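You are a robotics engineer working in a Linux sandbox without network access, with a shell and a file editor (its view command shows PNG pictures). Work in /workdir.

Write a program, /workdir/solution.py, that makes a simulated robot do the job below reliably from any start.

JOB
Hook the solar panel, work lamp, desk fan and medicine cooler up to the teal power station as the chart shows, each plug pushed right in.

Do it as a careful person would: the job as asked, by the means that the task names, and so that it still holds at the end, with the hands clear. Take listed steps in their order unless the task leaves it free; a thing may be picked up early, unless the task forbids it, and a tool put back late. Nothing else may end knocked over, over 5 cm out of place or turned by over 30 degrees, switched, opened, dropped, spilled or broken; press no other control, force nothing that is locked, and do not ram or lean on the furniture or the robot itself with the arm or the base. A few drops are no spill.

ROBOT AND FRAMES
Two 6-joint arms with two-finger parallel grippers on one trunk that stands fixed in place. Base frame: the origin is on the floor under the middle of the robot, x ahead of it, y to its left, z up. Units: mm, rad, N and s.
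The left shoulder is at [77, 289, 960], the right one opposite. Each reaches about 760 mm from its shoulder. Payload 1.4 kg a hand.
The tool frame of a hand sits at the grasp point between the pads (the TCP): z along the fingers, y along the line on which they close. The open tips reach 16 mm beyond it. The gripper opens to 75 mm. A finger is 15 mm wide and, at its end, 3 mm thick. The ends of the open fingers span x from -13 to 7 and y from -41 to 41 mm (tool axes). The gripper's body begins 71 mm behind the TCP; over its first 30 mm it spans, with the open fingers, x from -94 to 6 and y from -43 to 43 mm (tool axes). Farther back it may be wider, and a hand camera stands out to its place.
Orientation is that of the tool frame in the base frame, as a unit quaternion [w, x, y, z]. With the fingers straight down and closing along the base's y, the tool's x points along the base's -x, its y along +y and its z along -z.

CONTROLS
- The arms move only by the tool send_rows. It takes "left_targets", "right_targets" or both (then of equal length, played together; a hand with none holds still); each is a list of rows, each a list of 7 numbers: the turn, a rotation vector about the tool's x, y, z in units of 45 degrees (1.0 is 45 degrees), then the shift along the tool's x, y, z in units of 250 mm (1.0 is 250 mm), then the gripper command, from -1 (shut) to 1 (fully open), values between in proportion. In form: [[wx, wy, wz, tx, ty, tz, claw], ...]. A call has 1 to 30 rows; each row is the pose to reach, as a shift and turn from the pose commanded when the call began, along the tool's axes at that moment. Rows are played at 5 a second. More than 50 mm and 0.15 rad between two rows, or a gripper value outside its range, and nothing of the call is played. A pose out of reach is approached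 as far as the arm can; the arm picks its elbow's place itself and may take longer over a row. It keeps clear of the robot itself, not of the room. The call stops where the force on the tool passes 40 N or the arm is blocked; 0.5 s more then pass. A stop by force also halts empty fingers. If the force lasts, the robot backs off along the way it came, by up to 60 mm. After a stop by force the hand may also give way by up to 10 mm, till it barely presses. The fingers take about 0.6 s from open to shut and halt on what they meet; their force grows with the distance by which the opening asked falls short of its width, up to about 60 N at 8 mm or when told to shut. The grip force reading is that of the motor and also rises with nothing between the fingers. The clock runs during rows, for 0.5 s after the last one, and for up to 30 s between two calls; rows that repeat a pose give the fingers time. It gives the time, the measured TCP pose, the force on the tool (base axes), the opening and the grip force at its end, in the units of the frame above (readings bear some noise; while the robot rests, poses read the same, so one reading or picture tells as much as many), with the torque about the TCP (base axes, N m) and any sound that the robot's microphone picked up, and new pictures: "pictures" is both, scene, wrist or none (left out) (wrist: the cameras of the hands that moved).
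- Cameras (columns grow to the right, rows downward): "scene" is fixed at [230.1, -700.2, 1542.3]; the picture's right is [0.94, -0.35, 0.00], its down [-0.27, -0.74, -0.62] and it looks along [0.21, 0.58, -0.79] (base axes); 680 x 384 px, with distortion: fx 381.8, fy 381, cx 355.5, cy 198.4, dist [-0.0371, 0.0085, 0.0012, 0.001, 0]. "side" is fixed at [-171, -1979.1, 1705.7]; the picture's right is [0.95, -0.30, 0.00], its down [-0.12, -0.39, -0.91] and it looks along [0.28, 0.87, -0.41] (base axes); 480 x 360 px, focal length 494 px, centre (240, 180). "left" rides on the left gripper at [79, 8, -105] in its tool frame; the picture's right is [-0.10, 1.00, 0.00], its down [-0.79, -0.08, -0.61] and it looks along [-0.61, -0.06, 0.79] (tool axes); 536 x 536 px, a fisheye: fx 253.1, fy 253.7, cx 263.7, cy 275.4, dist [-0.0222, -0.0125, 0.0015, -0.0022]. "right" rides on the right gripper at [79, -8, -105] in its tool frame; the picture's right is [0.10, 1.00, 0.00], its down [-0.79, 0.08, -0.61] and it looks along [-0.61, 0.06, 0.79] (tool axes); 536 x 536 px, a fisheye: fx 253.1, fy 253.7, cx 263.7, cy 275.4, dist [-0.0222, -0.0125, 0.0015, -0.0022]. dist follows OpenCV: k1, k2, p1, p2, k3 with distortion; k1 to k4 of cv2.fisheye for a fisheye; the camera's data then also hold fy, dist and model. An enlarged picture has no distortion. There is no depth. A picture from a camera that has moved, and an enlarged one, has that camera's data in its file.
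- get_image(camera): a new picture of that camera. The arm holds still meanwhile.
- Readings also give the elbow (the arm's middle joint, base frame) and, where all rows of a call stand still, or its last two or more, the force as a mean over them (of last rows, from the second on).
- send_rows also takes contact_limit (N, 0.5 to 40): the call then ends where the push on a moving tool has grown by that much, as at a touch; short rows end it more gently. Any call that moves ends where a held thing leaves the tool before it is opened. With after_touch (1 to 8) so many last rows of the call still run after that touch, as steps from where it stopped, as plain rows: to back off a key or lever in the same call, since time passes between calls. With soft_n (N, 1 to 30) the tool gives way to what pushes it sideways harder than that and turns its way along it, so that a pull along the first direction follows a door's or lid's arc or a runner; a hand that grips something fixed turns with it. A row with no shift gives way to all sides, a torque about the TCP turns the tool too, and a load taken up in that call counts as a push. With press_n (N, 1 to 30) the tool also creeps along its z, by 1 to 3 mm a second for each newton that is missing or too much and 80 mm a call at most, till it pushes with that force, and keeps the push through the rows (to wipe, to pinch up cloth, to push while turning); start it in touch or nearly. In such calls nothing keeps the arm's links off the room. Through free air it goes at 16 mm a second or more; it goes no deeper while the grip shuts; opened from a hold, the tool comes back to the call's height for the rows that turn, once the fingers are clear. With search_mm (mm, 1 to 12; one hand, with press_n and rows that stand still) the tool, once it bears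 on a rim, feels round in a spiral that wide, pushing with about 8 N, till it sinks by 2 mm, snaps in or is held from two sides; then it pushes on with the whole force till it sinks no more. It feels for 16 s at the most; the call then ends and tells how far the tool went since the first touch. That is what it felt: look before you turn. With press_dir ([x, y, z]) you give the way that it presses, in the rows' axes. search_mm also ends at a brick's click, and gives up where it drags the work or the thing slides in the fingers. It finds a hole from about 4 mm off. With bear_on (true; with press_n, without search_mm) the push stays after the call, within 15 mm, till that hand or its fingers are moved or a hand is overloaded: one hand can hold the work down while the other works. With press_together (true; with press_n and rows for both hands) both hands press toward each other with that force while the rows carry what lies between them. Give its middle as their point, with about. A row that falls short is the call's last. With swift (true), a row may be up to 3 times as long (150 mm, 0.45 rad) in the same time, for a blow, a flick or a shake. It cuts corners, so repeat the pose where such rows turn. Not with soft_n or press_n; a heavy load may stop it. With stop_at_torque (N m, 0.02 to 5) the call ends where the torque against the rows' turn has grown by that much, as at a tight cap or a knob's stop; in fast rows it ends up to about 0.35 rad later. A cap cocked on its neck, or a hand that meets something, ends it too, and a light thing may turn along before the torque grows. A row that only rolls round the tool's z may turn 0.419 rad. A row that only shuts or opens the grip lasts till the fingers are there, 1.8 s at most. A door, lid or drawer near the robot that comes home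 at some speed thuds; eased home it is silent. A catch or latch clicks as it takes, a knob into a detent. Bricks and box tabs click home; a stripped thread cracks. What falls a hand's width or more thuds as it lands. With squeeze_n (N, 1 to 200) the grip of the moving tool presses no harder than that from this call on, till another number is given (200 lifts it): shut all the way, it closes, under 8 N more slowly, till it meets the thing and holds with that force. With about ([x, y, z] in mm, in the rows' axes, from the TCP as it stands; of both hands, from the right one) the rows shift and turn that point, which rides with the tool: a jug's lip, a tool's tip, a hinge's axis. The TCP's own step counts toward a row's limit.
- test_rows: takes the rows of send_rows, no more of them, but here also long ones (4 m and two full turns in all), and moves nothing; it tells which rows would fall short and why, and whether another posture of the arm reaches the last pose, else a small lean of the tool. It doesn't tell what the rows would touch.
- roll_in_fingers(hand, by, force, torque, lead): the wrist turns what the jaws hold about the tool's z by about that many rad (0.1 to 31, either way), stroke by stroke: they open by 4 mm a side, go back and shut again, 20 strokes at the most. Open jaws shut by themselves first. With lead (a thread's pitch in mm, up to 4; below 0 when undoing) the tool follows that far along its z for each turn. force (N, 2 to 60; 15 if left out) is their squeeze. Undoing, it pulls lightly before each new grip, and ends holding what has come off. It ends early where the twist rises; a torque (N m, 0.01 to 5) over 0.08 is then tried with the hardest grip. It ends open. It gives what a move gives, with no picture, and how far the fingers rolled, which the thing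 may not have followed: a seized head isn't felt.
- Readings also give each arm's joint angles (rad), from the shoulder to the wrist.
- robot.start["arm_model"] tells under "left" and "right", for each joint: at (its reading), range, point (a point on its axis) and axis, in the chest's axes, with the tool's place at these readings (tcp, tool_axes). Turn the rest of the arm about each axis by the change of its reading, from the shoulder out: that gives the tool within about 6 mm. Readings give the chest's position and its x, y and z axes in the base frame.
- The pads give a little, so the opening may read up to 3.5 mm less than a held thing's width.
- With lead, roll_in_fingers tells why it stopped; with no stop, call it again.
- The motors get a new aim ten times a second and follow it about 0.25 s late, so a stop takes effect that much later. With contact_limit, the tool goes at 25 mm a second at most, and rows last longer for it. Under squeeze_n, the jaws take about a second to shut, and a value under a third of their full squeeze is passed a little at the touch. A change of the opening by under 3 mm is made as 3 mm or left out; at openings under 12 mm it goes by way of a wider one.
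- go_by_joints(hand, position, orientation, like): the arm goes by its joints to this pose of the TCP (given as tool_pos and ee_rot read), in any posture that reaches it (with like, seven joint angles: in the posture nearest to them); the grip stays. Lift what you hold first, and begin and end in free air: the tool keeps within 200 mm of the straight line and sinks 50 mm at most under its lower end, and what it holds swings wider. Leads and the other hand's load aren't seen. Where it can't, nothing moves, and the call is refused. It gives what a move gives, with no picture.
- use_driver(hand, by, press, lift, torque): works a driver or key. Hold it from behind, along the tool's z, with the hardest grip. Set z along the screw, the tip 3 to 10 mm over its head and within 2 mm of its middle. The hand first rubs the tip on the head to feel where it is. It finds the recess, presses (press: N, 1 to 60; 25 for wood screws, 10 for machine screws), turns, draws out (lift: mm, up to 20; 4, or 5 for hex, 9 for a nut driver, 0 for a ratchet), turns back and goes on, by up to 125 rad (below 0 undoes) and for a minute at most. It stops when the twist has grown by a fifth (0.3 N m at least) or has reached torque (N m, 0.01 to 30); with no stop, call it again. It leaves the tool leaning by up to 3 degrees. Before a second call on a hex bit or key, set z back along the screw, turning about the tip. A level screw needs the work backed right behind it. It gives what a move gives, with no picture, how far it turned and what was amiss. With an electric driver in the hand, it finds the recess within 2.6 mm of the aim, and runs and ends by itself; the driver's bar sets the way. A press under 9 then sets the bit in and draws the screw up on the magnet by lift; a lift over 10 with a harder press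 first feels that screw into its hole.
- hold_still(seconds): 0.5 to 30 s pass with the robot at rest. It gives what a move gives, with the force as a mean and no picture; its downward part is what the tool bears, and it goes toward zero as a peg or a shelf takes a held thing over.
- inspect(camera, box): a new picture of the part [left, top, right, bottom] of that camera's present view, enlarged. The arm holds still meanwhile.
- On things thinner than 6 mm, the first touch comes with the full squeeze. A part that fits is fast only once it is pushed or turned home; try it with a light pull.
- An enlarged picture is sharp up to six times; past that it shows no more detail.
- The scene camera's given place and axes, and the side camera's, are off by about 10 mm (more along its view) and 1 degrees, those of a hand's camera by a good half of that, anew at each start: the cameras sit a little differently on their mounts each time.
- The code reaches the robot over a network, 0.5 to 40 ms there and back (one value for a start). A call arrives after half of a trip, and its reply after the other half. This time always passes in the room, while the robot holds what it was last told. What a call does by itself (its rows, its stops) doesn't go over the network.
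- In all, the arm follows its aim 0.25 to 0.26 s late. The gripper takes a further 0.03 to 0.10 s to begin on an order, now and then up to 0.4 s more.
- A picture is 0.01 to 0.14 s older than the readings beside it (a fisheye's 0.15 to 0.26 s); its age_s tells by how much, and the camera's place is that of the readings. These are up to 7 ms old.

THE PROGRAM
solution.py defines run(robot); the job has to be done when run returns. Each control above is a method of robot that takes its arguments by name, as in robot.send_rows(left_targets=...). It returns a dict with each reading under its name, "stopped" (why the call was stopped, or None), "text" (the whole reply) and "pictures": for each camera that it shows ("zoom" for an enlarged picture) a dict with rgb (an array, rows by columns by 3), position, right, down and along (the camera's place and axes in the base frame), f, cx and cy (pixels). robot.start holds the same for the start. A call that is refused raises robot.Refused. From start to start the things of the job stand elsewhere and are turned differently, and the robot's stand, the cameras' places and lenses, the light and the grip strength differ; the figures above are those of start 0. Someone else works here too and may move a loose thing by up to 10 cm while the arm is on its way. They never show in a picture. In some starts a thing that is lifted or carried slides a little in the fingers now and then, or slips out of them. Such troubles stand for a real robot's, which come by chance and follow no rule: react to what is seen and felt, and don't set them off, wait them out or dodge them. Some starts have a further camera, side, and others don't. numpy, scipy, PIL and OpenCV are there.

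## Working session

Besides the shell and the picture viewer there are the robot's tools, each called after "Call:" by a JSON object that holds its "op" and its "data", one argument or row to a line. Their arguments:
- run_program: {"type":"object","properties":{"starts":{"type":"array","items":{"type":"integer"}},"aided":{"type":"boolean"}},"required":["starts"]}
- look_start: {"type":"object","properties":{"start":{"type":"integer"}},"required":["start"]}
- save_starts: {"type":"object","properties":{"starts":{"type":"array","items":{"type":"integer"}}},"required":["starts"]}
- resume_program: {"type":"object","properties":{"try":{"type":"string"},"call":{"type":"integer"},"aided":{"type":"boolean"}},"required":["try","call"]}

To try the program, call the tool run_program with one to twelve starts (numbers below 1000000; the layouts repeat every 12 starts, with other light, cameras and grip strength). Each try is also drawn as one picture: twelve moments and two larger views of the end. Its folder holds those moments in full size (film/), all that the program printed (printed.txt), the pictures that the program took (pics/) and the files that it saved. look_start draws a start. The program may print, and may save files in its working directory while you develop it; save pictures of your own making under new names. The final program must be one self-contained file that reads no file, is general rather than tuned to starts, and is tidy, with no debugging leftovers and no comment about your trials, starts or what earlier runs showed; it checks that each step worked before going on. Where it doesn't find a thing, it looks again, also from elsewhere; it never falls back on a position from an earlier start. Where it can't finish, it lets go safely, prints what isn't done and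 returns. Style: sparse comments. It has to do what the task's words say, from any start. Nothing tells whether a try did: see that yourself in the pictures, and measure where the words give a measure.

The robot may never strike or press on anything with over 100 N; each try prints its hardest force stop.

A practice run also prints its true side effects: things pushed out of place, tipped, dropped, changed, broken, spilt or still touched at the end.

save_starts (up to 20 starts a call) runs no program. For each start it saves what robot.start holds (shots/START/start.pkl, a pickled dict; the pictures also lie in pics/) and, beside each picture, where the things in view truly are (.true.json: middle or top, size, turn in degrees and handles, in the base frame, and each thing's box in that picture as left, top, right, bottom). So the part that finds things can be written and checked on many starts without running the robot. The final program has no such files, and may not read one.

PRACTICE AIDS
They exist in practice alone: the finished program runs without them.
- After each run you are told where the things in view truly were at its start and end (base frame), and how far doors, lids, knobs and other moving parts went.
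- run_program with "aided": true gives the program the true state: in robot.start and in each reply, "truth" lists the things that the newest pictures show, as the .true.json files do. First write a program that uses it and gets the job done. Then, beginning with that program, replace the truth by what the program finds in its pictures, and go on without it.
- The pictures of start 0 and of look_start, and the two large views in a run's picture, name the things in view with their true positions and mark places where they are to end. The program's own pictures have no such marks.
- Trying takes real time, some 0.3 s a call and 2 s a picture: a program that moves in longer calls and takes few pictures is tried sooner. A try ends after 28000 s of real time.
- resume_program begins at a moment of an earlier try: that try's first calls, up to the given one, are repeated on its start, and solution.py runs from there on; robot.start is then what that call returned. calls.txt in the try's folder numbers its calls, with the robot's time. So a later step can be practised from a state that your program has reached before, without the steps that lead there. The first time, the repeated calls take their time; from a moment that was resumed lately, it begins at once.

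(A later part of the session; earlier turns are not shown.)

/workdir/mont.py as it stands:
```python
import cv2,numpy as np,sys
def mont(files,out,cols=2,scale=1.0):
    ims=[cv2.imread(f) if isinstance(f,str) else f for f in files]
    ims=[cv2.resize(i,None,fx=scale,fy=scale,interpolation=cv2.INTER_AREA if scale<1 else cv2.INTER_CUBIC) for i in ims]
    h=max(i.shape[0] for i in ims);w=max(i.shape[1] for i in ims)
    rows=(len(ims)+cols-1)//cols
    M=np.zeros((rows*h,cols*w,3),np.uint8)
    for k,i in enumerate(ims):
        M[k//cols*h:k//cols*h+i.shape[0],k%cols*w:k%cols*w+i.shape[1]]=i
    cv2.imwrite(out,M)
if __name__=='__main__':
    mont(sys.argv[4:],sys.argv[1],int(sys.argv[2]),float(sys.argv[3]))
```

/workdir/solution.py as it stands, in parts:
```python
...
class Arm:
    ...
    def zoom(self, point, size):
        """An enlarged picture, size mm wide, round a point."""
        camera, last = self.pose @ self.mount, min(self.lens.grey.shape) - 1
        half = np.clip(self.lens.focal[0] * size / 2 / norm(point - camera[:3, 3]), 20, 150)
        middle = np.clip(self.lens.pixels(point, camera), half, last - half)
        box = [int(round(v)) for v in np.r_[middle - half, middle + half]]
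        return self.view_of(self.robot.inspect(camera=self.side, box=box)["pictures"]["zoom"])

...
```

Call:
{"op": "run_program", "data": {
  "starts": [83,84,85,86,87,88,89,90,91,92,93,94]
}}

```text
start 83: the program ran to its end; ended at 1265 s after 643 calls; force stops 0; side effects: none; picture: runs/045_start83/film.png
truly, at the start (base frame, mm): yellow lead middle [316.0, -352.0, 744.0]; yellow round plug middle [346.0, -166.0, 748.0], turned -9.0 degrees; yellow round plug middle [285.0, -539.0, 748.0], turned 171.0 degrees; white lead middle [394.0, -331.0, 744.0]; white slim plug middle [405.0, -144.0, 747.0], turned -3.0 degrees; white wide plug middle [384.0, -520.0, 747.0], turned 177.0 degrees; blue lead middle [367.0, 90.0, 744.0]; blue wide plug middle [371.0, 279.0, 747.0], turned -1.0 degrees; blue slim plug middle [362.0, -98.0, 747.0], turned 179.0 degrees; red lead middle [329.0, 97.0, 744.0]; red round plug middle [327.0, 286.0, 748.0], turned 0.0 degrees; red round plug middle [330.0, -92.0, 748.0], turned -180.0 degrees; desk fan middle [520.0, -310.0, 827.0], turned -90.0 degrees; medicine cooler middle [556.0, -454.0, 804.0], turned -95.0 degrees; teal power station middle [530.0, -125.0, 819.0], turned -90.0 degrees; solar panel middle [567.0, 204.0, 883.0], turned -89.0 degrees
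truly, at the end (base frame, mm): yellow lead middle [371.0, 91.0, 758.0]; yellow round plug middle [467.0, 173.0, 779.0], turned -89.0 degrees; yellow round plug middle [451.0, -50.0, 780.0], turned -91.0 degrees; white lead middle [357.0, 19.0, 760.0]; white slim plug middle [449.0, 53.0, 780.0], turned -90.0 degrees; white wide plug middle [450.0, -100.0, 780.0], turned -91.0 degrees; blue lead middle [395.0, -247.0, 770.0]; blue wide plug middle [451.0, -150.0, 780.0], turned -90.0 degrees; blue slim plug middle [449.0, -310.0, 780.0], turned -90.0 degrees; red lead middle [387.0, -287.0, 757.0]; red round plug middle [451.0, -200.0, 780.0], turned -90.0 degrees; red round plug middle [459.0, -426.0, 780.0], turned -95.0 degrees; medicine cooler middle [556.0, -454.0, 804.0], turned -95.0 degrees; desk fan middle [520.0, -310.0, 827.0], turned -90.0 degrees; gauze box middle [360.0, -685.0, 759.0], turned 3.0 degrees; solar panel middle [567.0, 204.0, 883.0], turned -89.0 degrees

start 84: the program ran to its end; ended at 1176 s after 595 calls; force stops 0; side effects: none; picture: runs/045_start84/film.png
truly, at the start (base frame, mm): yellow lead middle [366.0, -251.0, 744.0]; yellow round plug middle [376.0, -63.0, 748.0], turned -3.0 degrees; yellow round plug middle [356.0, -440.0, 748.0], turned 177.0 degrees; white lead middle [448.0, -234.0, 744.0]; white slim plug middle [435.0, -47.0, 747.0], turned 4.0 degrees; white wide plug middle [460.0, -423.0, 747.0], turned -176.0 degrees; blue lead middle [433.0, 201.0, 744.0]; blue wide plug middle [418.0, 389.0, 747.0], turned 5.0 degrees; blue slim plug middle [448.0, 14.0, 747.0], turned -176.0 degrees; red lead middle [332.0, 199.0, 744.0]; red round plug middle [331.0, 388.0, 748.0], turned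 0.0 degrees; red round plug middle [332.0, 10.0, 748.0], turned -180.0 degrees; work lamp middle [596.0, 151.0, 814.0], turned -98.0 degrees; desk fan middle [586.0, -214.0, 827.0], turned -89.0 degrees; teal power station middle [611.0, -28.0, 819.0], turned -91.0 degrees; solar panel middle [631.0, 302.0, 883.0], turned -90.0 degrees
truly, at the end (base frame, mm): yellow lead middle [441.0, 188.0, 759.0]; yellow round plug middle [531.0, 271.0, 779.0], turned -89.0 degrees; yellow round plug middle [534.0, 49.0, 780.0], turned -92.0 degrees; white lead middle [437.0, 122.0, 760.0]; white slim plug middle [526.0, 161.0, 780.0], turned -98.0 degrees; white wide plug middle [532.0, -1.0, 780.0], turned -91.0 degrees; blue lead middle [458.0, -158.0, 767.0]; blue wide plug middle [531.0, -51.0, 780.0], turned -91.0 degrees; blue slim plug middle [516.0, -216.0, 780.0], turned -89.0 degrees; red lead middle [450.0, -186.0, 760.0]; red round plug middle [530.0, -101.0, 780.0], turned -91.0 degrees; red round plug middle [501.0, -333.0, 780.0], turned -90.0 degrees; gauze box middle [410.0, -585.0, 759.0], turned 3.0 degrees; penlight box middle [405.0, -665.0, 757.0], turned 1.0 degrees; medicine cooler middle [600.0, -353.0, 804.0], turned -90.0 degrees; address label middle [590.0, -620.0, 815.0], turned -90.0 degrees

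start 85: the program ran to its end; ended at 1171 s after 597 calls; force stops 0; side effects: none; picture: runs/045_start85/film.png
truly, at the start (base frame, mm): yellow lead middle [350.0, -252.0, 744.0]; yellow round plug middle [351.0, -63.0, 748.0], turned 0.0 degrees; yellow round plug middle [349.0, -441.0, 748.0], turned 180.0 degrees; white lead middle [425.0, -243.0, 744.0]; white slim plug middle [428.0, -56.0, 747.0], turned -1.0 degrees; white wide plug middle [422.0, -432.0, 747.0], turned 179.0 degrees; blue lead middle [421.0, 198.0, 744.0]; blue wide plug middle [418.0, 387.0, 747.0], turned 1.0 degrees; blue slim plug middle [424.0, 11.0, 747.0], turned -179.0 degrees; red lead middle [353.0, 196.0, 744.0]; red round plug middle [355.0, 385.0, 748.0], turned -1.0 degrees; red round plug middle [350.0, 7.0, 748.0], turned 179.0 degrees; teal power station middle [579.0, -30.0, 819.0], turned -90.0 degrees; work lamp middle [613.0, 138.0, 814.0], turned -90.0 degrees; desk fan middle [592.0, -212.0, 827.0], turned -86.0 degrees; solar panel middle [637.0, 301.0, 883.0], turned -93.0 degrees
truly, at the end (base frame, mm): yellow lead middle [432.0, 191.0, 759.0]; yellow round plug middle [535.0, 275.0, 780.0], turned -92.0 degrees; yellow round plug middle [500.0, 44.0, 780.0], turned -90.0 degrees; white lead middle [430.0, 114.0, 760.0]; white slim plug middle [542.0, 138.0, 780.0], turned -90.0 degrees; white wide plug middle [500.0, -6.0, 780.0], turned -90.0 degrees; blue lead middle [416.0, -103.0, 761.0]; blue wide plug middle [500.0, -56.0, 780.0], turned -90.0 degrees; blue slim plug middle [521.0, -216.0, 780.0], turned -86.0 degrees; red lead middle [430.0, -203.0, 756.0]; red round plug middle [501.0, -106.0, 780.0], turned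 -89.0 degrees; red round plug middle [499.0, -347.0, 780.0], turned -92.0 degrees; gauze box middle [410.0, -585.0, 759.0], turned 3.0 degrees; penlight box middle [405.0, -665.0, 757.0], turned 1.0 degrees; medicine cooler middle [598.0, -370.0, 804.0], turned -92.0 degrees; address label middle [590.0, -620.0, 815.0], turned -90.0 degrees

start 86: the program ran to its end; ended at 1152 s after 590 calls; force stops 0; side effects: none; picture: runs/045_start86/film.png
truly, at the start (base frame, mm): yellow lead middle [346.0, -223.0, 744.0]; yellow round plug middle [337.0, -34.0, 748.0], turned 3.0 degrees; yellow round plug middle [355.0, -412.0, 748.0], turned -177.0 degrees; white lead middle [462.0, -173.0, 744.0]; white slim plug middle [457.0, 14.0, 747.0], turned 2.0 degrees; white wide plug middle [468.0, -362.0, 747.0], turned -178.0 degrees; blue lead middle [413.0, 206.0, 744.0]; blue wide plug middle [417.0, 395.0, 747.0], turned -1.0 degrees; blue slim plug middle [409.0, 18.0, 747.0], turned 179.0 degrees; red lead middle [393.0, 143.0, 746.0]; red round plug middle [450.0, 317.0, 748.0], turned -7.0 degrees; red round plug middle [402.0, -58.0, 748.0], turned 173.0 degrees; desk fan middle [570.0, -210.0, 827.0], turned -90.0 degrees; teal power station middle [601.0, -24.0, 819.0], turned -96.0 degrees; medicine cooler middle [600.0, -353.0, 804.0], turned -90.0 degrees; solar panel middle [639.0, 307.0, 883.0], turned -89.0 degrees
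truly, at the end (base frame, mm): yellow lead middle [446.0, 202.0, 759.0]; yellow round plug middle [539.0, 276.0, 780.0], turned -89.0 degrees; yellow round plug middle [530.0, 59.0, 780.0], turned -97.0 degrees; white lead middle [447.0, 134.0, 760.0]; white slim plug middle [550.0, 164.0, 780.0], turned -90.0 degrees; white wide plug middle [524.0, 9.0, 780.0], turned -96.0 degrees; blue lead middle [452.0, -164.0, 766.0]; blue wide plug middle [519.0, -41.0, 780.0], turned -96.0 degrees; blue slim plug middle [499.0, -210.0, 780.0], turned -90.0 degrees; red lead middle [444.0, -190.0, 763.0]; red round plug middle [514.0, -91.0, 780.0], turned -95.0 degrees; red round plug middle [501.0, -333.0, 780.0], turned -91.0 degrees; gauze box middle [410.0, -585.0, 759.0], turned 3.0 degrees; penlight box middle [405.0, -665.0, 757.0], turned 1.0 degrees; medicine cooler middle [600.0, -353.0, 804.0], turned -90.0 degrees; address label middle [590.0, -620.0, 815.0], turned -90.0 degrees

start 87: the program ran to its end; ended at 1179 s after 590 calls; force stops 0; side effects: none; picture: runs/045_start87/film.png
truly, at the start (base frame, mm): yellow lead middle [377.0, -285.0, 744.0]; yellow round plug middle [402.0, -98.0, 748.0], turned -7.0 degrees; yellow round plug middle [353.0, -473.0, 748.0], turned 172.0 degrees; white lead middle [444.0, -301.0, 744.0]; white slim plug middle [438.0, -114.0, 747.0], turned 2.0 degrees; white wide plug middle [449.0, -490.0, 747.0], turned -178.0 degrees; blue lead middle [446.0, 141.0, 744.0]; blue wide plug middle [439.0, 330.0, 747.0], turned 2.0 degrees; blue slim plug middle [452.0, -47.0, 747.0], turned -178.0 degrees; red lead middle [350.0, 143.0, 744.0]; red round plug middle [359.0, 332.0, 748.0],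 turned -3.0 degrees; red round plug middle [341.0, -46.0, 748.0], turned 177.0 degrees; desk fan middle [579.0, -260.0, 827.0], turned -89.0 degrees; work lamp middle [570.0, 103.0, 814.0], turned -90.0 degrees; teal power station middle [599.0, -74.0, 819.0], turned -95.0 degrees; solar panel middle [610.0, 250.0, 883.0], turned -95.0 degrees
truly, at the end (base frame, mm): yellow lead middle [430.0, 150.0, 761.0]; yellow round plug middle [507.0, 228.0, 780.0], turned -94.0 degrees; yellow round plug middle [527.0, 8.0, 780.0], turned -95.0 degrees; white lead middle [416.0, 71.0, 760.0]; white slim plug middle [499.0, 103.0, 780.0], turned -90.0 degrees; white wide plug middle [522.0, -42.0, 780.0], turned -95.0 degrees; blue lead middle [422.0, -135.0, 760.0]; blue wide plug middle [518.0, -92.0, 780.0], turned -95.0 degrees; blue slim plug middle [508.0, -261.0, 779.0], turned -90.0 degrees; red lead middle [431.0, -227.0, 759.0]; red round plug middle [514.0, -142.0, 780.0], turned -95.0 degrees; red round plug middle [507.0, -381.0, 780.0], turned -96.0 degrees; gauze box middle [410.0, -635.0, 759.0], turned 3.0 degrees; medicine cooler middle [603.0, -412.0, 804.0], turned -96.0 degrees; desk fan middle [579.0, -260.0, 827.0], turned -89.0 degrees; penlight box middle [405.0, -715.0, 757.0], turned 1.0 degrees

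start 88: the program ran to its end; ended at 1436 s after 723 calls; force stops 0; side effects: none; picture: runs/045_start88/film.png
truly, at the start (base frame, mm): yellow lead middle [391.0, -158.0, 748.0]; yellow round plug middle [410.0, 29.0, 748.0], turned -5.0 degrees; yellow round plug middle [381.0, -349.0, 748.0], turned 179.0 degrees; white lead middle [380.0, -249.0, 744.0]; white slim plug middle [395.0, -65.0, 747.0], turned -6.0 degrees; white wide plug middle [374.0, -438.0, 747.0], turned 177.0 degrees; blue lead middle [347.0, 93.0, 744.0]; blue wide plug middle [340.0, 284.0, 747.0], turned 1.0 degrees; blue slim plug middle [347.0, -94.0, 747.0], turned 179.0 degrees; red lead middle [383.0, 170.0, 746.0]; red round plug middle [405.0, 354.0, 748.0], turned -8.0 degrees; red round plug middle [349.0, -8.0, 748.0], turned 165.0 degrees; desk fan middle [560.0, -202.0, 827.0], turned -98.0 degrees; medicine cooler middle [584.0, -356.0, 804.0], turned -93.0 degrees; teal power station middle [542.0, -14.0, 819.0], turned -88.0 degrees; work lamp middle [533.0, 157.0, 814.0], turned -88.0 degrees
truly, at the end (base frame, mm): yellow lead middle [407.0, 202.0, 759.0]; yellow round plug middle [523.0, 273.0, 780.0], turned -80.0 degrees; yellow round plug middle [460.0, 59.0, 780.0], turned -88.0 degrees; white lead middle [366.0, 119.0, 760.0]; white slim plug middle [463.0, 154.0, 780.0], turned -88.0 degrees; white wide plug middle [462.0, 9.0, 780.0], turned -88.0 degrees; blue lead middle [379.0, -80.0, 762.0]; blue wide plug middle [463.0, -41.0, 780.0], turned -88.0 degrees; blue slim plug middle [490.0, -192.0, 780.0], turned -98.0 degrees; red lead middle [390.0, -186.0, 761.0]; red round plug middle [465.0, -91.0, 780.0], turned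 -88.0 degrees; red round plug middle [486.0, -331.0, 780.0], turned -93.0 degrees; gauze box middle [360.0, -585.0, 759.0], turned 3.0 degrees; penlight box middle [355.0, -665.0, 757.0], turned 1.0 degrees; address label middle [540.0, -620.0, 815.0], turned -90.0 degrees; medicine cooler middle [584.0, -356.0, 804.0], turned -93.0 degrees

start 89: the program ran to its end; ended at 1202 s after 612 calls; force stops 0; side effects: none; picture: runs/045_start89/film.png
truly, at the start (base frame, mm): yellow lead middle [361.0, -301.0, 744.0]; yellow round plug middle [370.0, -112.0, 748.0], turned -3.0 degrees; yellow round plug middle [352.0, -490.0, 748.0], turned 177.0 degrees; white lead middle [437.0, -241.0, 744.0]; white slim plug middle [459.0, -55.0, 747.0], turned -7.0 degrees; white wide plug middle [415.0, -429.0, 747.0], turned 173.0 degrees; blue lead middle [424.0, 129.0, 744.0]; blue wide plug middle [424.0, 318.0, 747.0], turned 0.0 degrees; blue slim plug middle [424.0, -59.0, 747.0], turned 180.0 degrees; red lead middle [365.0, 139.0, 744.0]; red round plug middle [338.0, 326.0, 748.0], turned 8.0 degrees; red round plug middle [392.0, -48.0, 748.0], turned -172.0 degrees; work lamp middle [585.0, 94.0, 814.0], turned -94.0 degrees; desk fan middle [579.0, -262.0, 827.0], turned -91.0 degrees; teal power station middle [579.0, -78.0, 819.0], turned -88.0 degrees; solar panel middle [619.0, 250.0, 883.0], turned -94.0 degrees
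truly, at the end (base frame, mm): yellow lead middle [421.0, 140.0, 761.0]; yellow round plug middle [516.0, 227.0, 780.0], turned -94.0 degrees; yellow round plug middle [497.0, -6.0, 780.0], turned -88.0 degrees; white lead middle [416.0, 67.0, 760.0]; white slim plug middle [514.0, 100.0, 779.0], turned -94.0 degrees; white wide plug middle [499.0, -56.0, 780.0], turned -89.0 degrees; blue lead middle [408.0, -147.0, 761.0]; blue wide plug middle [501.0, -106.0, 780.0], turned -88.0 degrees; blue slim plug middle [508.0, -261.0, 780.0], turned -91.0 degrees; red lead middle [430.0, -249.0, 758.0]; red round plug middle [503.0, -156.0, 780.0], turned -87.0 degrees; red round plug middle [516.0, -394.0, 780.0], turned -91.0 degrees; gauze box middle [410.0, -635.0, 759.0], turned 3.0 degrees; medicine cooler middle [615.0, -415.0, 804.0], turned -91.0 degrees; desk fan middle [579.0, -262.0, 827.0], turned -91.0 degrees; penlight box middle [405.0, -715.0, 757.0], turned 1.0 degrees

start 90: the program ran to its end; ended at 1190 s after 603 calls; force stops 0; side effects: none; picture: runs/045_start90/film.png
truly, at the start (base frame, mm): yellow lead middle [391.0, -354.0, 744.0]; yellow round plug middle [389.0, -165.0, 748.0], turned 1.0 degrees; yellow round plug middle [393.0, -543.0, 748.0], turned -179.0 degrees; white lead middle [461.0, -351.0, 744.0]; white slim plug middle [468.0, -163.0, 747.0], turned -2.0 degrees; white wide plug middle [454.0, -540.0, 747.0], turned 178.0 degrees; blue lead middle [436.0, 98.0, 744.0]; blue wide plug middle [426.0, 287.0, 747.0], turned 3.0 degrees; blue slim plug middle [445.0, -89.0, 747.0], turned -177.0 degrees; red lead middle [336.0, 98.0, 744.0]; red round plug middle [338.0, 287.0, 748.0], turned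 0.0 degrees; red round plug middle [335.0, -91.0, 748.0], turned 180.0 degrees; desk fan middle [611.0, -307.0, 827.0], turned -93.0 degrees; teal power station middle [580.0, -125.0, 819.0], turned -90.0 degrees; medicine cooler middle [635.0, -456.0, 804.0], turned -89.0 degrees; work lamp middle [585.0, 44.0, 814.0], turned -96.0 degrees
truly, at the end (base frame, mm): yellow lead middle [412.0, 82.0, 758.0]; yellow round plug middle [508.0, 161.0, 780.0], turned -84.0 degrees; yellow round plug middle [501.0, -50.0, 780.0], turned -90.0 degrees; white lead middle [417.0, 22.0, 760.0]; white slim plug middle [515.0, 52.0, 780.0], turned -96.0 degrees; white wide plug middle [501.0, -100.0, 780.0], turned -90.0 degrees; blue lead middle [423.0, -194.0, 760.0]; blue wide plug middle [501.0, -150.0, 780.0], turned -90.0 degrees; blue slim plug middle [540.0, -303.0, 779.0], turned -93.0 degrees; red lead middle [439.0, -297.0, 758.0]; red round plug middle [501.0, -200.0, 779.0], turned -90.0 degrees; red round plug middle [534.0, -438.0, 780.0], turned -89.0 degrees; gauze box middle [410.0, -685.0, 759.0], turned 3.0 degrees; medicine cooler middle [636.0, -456.0, 804.0], turned -89.0 degrees; desk fan middle [611.0, -307.0, 827.0], turned -93.0 degrees; solar panel middle [605.0, 201.0, 883.0], turned -84.0 degrees

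start 91: the program ran to its end; ended at 1201 s after 615 calls; force stops 0; side effects: none; picture: runs/045_start91/film.png
truly, at the start (base frame, mm): yellow lead middle [303.0, -356.0, 744.0]; yellow round plug middle [304.0, -167.0, 748.0], turned 0.0 degrees; yellow round plug middle [302.0, -546.0, 748.0], turned 180.0 degrees; white lead middle [402.0, -330.0, 744.0]; white slim plug middle [410.0, -143.0, 747.0], turned -2.0 degrees; white wide plug middle [395.0, -519.0, 747.0], turned 178.0 degrees; blue lead middle [367.0, 91.0, 744.0]; blue wide plug middle [363.0, 280.0, 747.0], turned 1.0 degrees; blue slim plug middle [370.0, -96.0, 747.0], turned -179.0 degrees; red lead middle [319.0, 59.0, 744.0]; red round plug middle [302.0, 247.0, 748.0], turned 5.0 degrees; red round plug middle [336.0, -130.0, 748.0], turned -175.0 degrees; desk fan middle [520.0, -310.0, 827.0], turned -90.0 degrees; medicine cooler middle [580.0, -457.0, 804.0], turned -83.0 degrees; work lamp middle [520.0, 53.0, 814.0], turned -90.0 degrees; teal power station middle [550.0, -130.0, 819.0], turned -88.0 degrees
truly, at the end (base frame, mm): yellow lead middle [392.0, 85.0, 760.0]; yellow round plug middle [491.0, 170.0, 780.0], turned -93.0 degrees; yellow round plug middle [468.0, -58.0, 780.0], turned -88.0 degrees; white lead middle [365.0, 7.0, 759.0]; white slim plug middle [449.0, 53.0, 780.0], turned -90.0 degrees; white wide plug middle [469.0, -108.0, 779.0], turned -88.0 degrees; blue lead middle [367.0, -192.0, 760.0]; blue wide plug middle [472.0, -158.0, 780.0], turned -88.0 degrees; blue slim plug middle [449.0, -310.0, 780.0], turned -90.0 degrees; red lead middle [392.0, -308.0, 757.0]; red round plug middle [474.0, -209.0, 780.0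], turned -87.0 degrees; red round plug middle [478.0, -449.0, 780.0], turned -84.0 degrees; desk fan middle [520.0, -310.0, 827.0], turned -90.0 degrees; medicine cooler middle [580.0, -457.0, 804.0], turned -83.0 degrees; gauze box middle [360.0, -685.0, 759.0], turned 3.0 degrees; address label middle [540.0, -720.0, 815.0], turned -90.0 degrees

start 92: the program ran to its end; ended at 1162 s after 594 calls; force stops 0; side effects: none; picture: runs/045_start92/film.png
truly, at the start (base frame, mm): yellow lead middle [314.0, -253.0, 744.0]; yellow round plug middle [289.0, -65.0, 748.0], turned 8.0 degrees; yellow round plug middle [339.0, -440.0, 748.0], turned -172.0 degrees; white lead middle [393.0, -231.0, 744.0]; white slim plug middle [398.0, -43.0, 747.0], turned -2.0 degrees; white wide plug middle [387.0, -419.0, 747.0], turned 178.0 degrees; blue lead middle [374.0, 203.0, 744.0]; blue wide plug middle [383.0, 392.0, 747.0], turned -3.0 degrees; blue slim plug middle [364.0, 16.0, 747.0], turned 177.0 degrees; red lead middle [292.0, 189.0, 744.0]; red round plug middle [294.0, 378.0, 748.0], turned -1.0 degrees; red round plug middle [290.0, 0.0, 748.0], turned 179.0 degrees; work lamp middle [540.0, 145.0, 814.0], turned -91.0 degrees; teal power station middle [527.0, -31.0, 819.0], turned -88.0 degrees; desk fan middle [569.0, -222.0, 827.0], turned -98.0 degrees; solar panel middle [567.0, 297.0, 883.0], turned -91.0 degrees
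truly, at the end (base frame, mm): yellow lead middle [368.0, 185.0, 760.0]; yellow round plug middle [466.0, 268.0, 780.0], turned -91.0 degrees; yellow round plug middle [446.0, 42.0, 780.0], turned -89.0 degrees; white lead middle [366.0, 113.0, 760.0]; white slim plug middle [469.0, 146.0, 780.0], turned -91.0 degrees; white wide plug middle [447.0, -8.0, 780.0], turned -88.0 degrees; blue lead middle [407.0, -163.0, 770.0]; blue wide plug middle [448.0, -58.0, 780.0], turned -89.0 degrees; blue slim plug middle [499.0, -212.0, 780.0], turned -98.0 degrees; red lead middle [404.0, -203.0, 758.0]; red round plug middle [450.0, -108.0, 780.0], turned -88.0 degrees; red round plug middle [481.0, -345.0, 780.0], turned -96.0 degrees; gauze box middle [360.0, -585.0, 759.0], turned 3.0 degrees; medicine cooler middle [578.0, -374.0, 804.0], turned -95.0 degrees; penlight box middle [355.0, -665.0, 757.0], turned 1.0 degrees; address label middle [540.0, -620.0, 815.0], turned -90.0 degrees

start 93: the program ran to its end; ended at 1236 s after 631 calls; force stops 0; side effects: none; picture: runs/045_start93/film.png
truly, at the start (base frame, mm): yellow lead middle [347.0, -347.0, 744.0]; yellow round plug middle [345.0, -158.0, 748.0], turned 1.0 degrees; yellow round plug middle [350.0, -537.0, 748.0], turned -179.0 degrees; white lead middle [414.0, -344.0, 744.0]; white slim plug middle [411.0, -156.0, 747.0], turned 1.0 degrees; white wide plug middle [417.0, -533.0, 747.0], turned -179.0 degrees; blue lead middle [466.0, 102.0, 744.0]; blue wide plug middle [468.0, 291.0, 747.0], turned -1.0 degrees; blue slim plug middle [464.0, -86.0, 747.0], turned 179.0 degrees; red lead middle [387.0, 102.0, 744.0]; red round plug middle [380.0, 291.0, 748.0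], turned 2.0 degrees; red round plug middle [393.0, -87.0, 748.0], turned -178.0 degrees; desk fan middle [564.0, -309.0, 827.0], turned -89.0 degrees; work lamp middle [607.0, 52.0, 814.0], turned -95.0 degrees; teal power station middle [616.0, -126.0, 819.0], turned -90.0 degrees; medicine cooler middle [600.0, -453.0, 804.0], turned -90.0 degrees
truly, at the end (base frame, mm): yellow lead middle [445.0, 80.0, 759.0]; yellow round plug middle [537.0, 161.0, 780.0], turned -73.0 degrees; yellow round plug middle [537.0, -51.0, 780.0], turned -91.0 degrees; white lead middle [444.0, 21.0, 760.0]; white slim plug middle [536.0, 58.0, 780.0], turned -95.0 degrees; white wide plug middle [536.0, -101.0, 780.0], turned -90.0 degrees; blue lead middle [425.0, -185.0, 760.0]; blue wide plug middle [536.0, -151.0, 780.0], turned -90.0 degrees; blue slim plug middle [493.0, -310.0, 779.0], turned -88.0 degrees; red lead middle [438.0, -282.0, 760.0]; red round plug middle [536.0, -201.0, 780.0], turned -90.0 degrees; red round plug middle [499.0, -433.0, 780.0], turned -91.0 degrees; desk fan middle [564.0, -309.0, 827.0], turned -89.0 degrees; medicine cooler middle [600.0, -453.0, 804.0], turned -90.0 degrees; gauze box middle [410.0, -685.0, 759.0], turned 3.0 degrees; penlight box middle [405.0, -765.0, 757.0], turned 1.0 degrees

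start 94: the program ran to its end; ended at 1263 s after 639 calls; force stops 0; side effects: none; picture: runs/045_start94/film.png
truly, at the start (base frame, mm): yellow lead middle [345.0, -177.0, 744.0]; yellow round plug middle [337.0, 12.0, 748.0], turned 3.0 degrees; yellow round plug middle [355.0, -366.0, 748.0], turned -177.0 degrees; white lead middle [449.0, -189.0, 744.0]; white slim plug middle [439.0, -1.0, 747.0], turned 3.0 degrees; white wide plug middle [460.0, -377.0, 747.0], turned -177.0 degrees; blue lead middle [449.0, 247.0, 744.0]; blue wide plug middle [459.0, 436.0, 747.0], turned -3.0 degrees; blue slim plug middle [439.0, 60.0, 747.0], turned 177.0 degrees; red lead middle [368.0, 194.0, 744.0]; red round plug middle [355.0, 382.0, 748.0], turned 4.0 degrees; red round plug middle [381.0, 5.0, 748.0], turned -176.0 degrees; desk fan middle [586.0, -154.0, 827.0], turned -89.0 degrees; work lamp middle [570.0, 203.0, 814.0], turned -90.0 degrees; teal power station middle [588.0, 31.0, 819.0], turned -86.0 degrees; medicine cooler middle [611.0, -310.0, 804.0], turned -91.0 degrees
truly, at the end (base frame, mm): yellow lead middle [414.0, 241.0, 760.0]; yellow round plug middle [501.0, 335.0, 780.0], turned -89.0 degrees; yellow round plug middle [503.0, 100.0, 780.0], turned -86.0 degrees; white lead middle [408.0, 163.0, 759.0]; white slim plug middle [499.0, 203.0, 780.0], turned -90.0 degrees; white wide plug middle [507.0, 50.0, 780.0], turned -86.0 degrees; blue lead middle [446.0, -100.0, 771.0]; blue wide plug middle [511.0, 0.0, 780.0], turned -86.0 degrees; blue slim plug middle [515.0, -156.0, 781.0], turned -89.0 degrees; red lead middle [454.0, -139.0, 763.0]; red round plug middle [515.0, -50.0, 779.0], turned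 -86.0 degrees; red round plug middle [512.0, -288.0, 780.0], turned -91.0 degrees; gauze box middle [410.0, -535.0, 759.0], turned 3.0 degrees; penlight box middle [405.0, -615.0, 757.0], turned 1.0 degrees; solar panel middle [602.0, 367.0, 883.0], turned -89.0 degrees; address label middle [590.0, -570.0, 815.0], turned -90.0 degrees
```

```bash
cd /workdir; cmp solution.py old/final045.py && cmp solution.py runs/045_start94/solution.py && echo same; cat runs/045_*/printed.txt | wc -c; cat runs/045_*/calls.txt | sed -E 's/^[0-9]+ [0-9.]+ s //' | sort | uniq -c | cut -c1-200; grep -H -v -E " s (send_rows|get_image|inspect)$" runs/045_*/calls.txt | cut -c1-200 | head; grep -h -v -E " s (send_rows|get_image|inspect)$" runs/038_start58/calls.txt | head -3; python3 - <<'E'
from mont import *
import glob
ims=[]
for r in sorted(glob.glob('runs/045_*')):
    fs=sorted(glob.glob(r+'/pics/*zoom.png'),key=lambda f:int(f.split('/')[-1].split('_')[0]))
    ims+=[cv2.imread(f)[::-1,::-1][120:350,110:430].copy() for f in fs[-8:]]
mont(ims,'v/a.png',8,0.42)
E
```

```text
same
0
    959 get_image
      3 go_by_joints
    905 inspect
   5565 send_rows
runs/045_start83/calls.txt:83 147.2 s go_by_joints
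runs/045_start83/calls.txt:87 153.0 s go_by_joints
runs/045_start84/calls.txt:389 769.8 s go_by_joints
412 848.5 s go_by_joints
```

View /workdir/v/a.png

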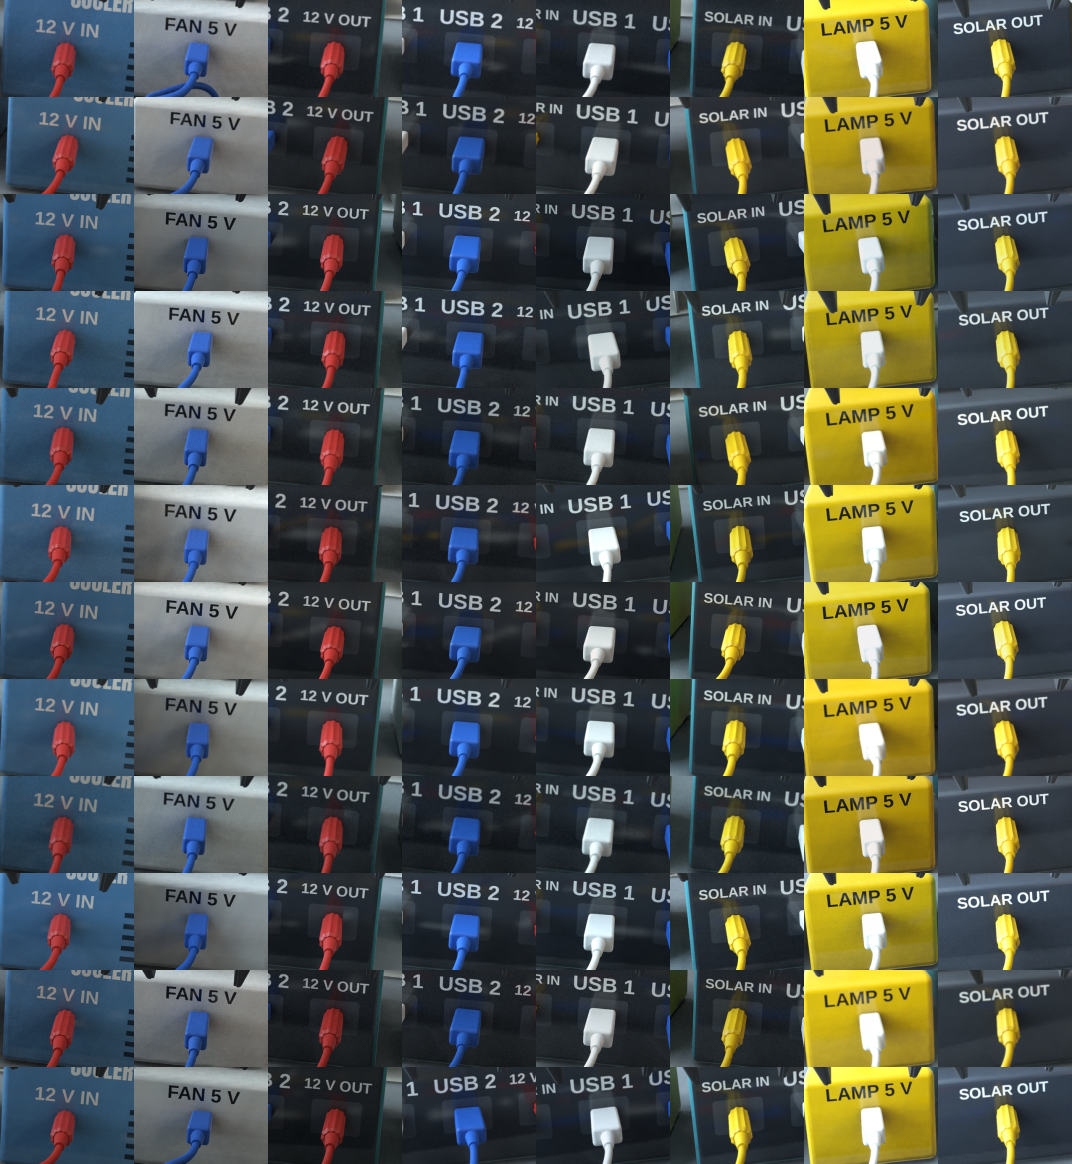

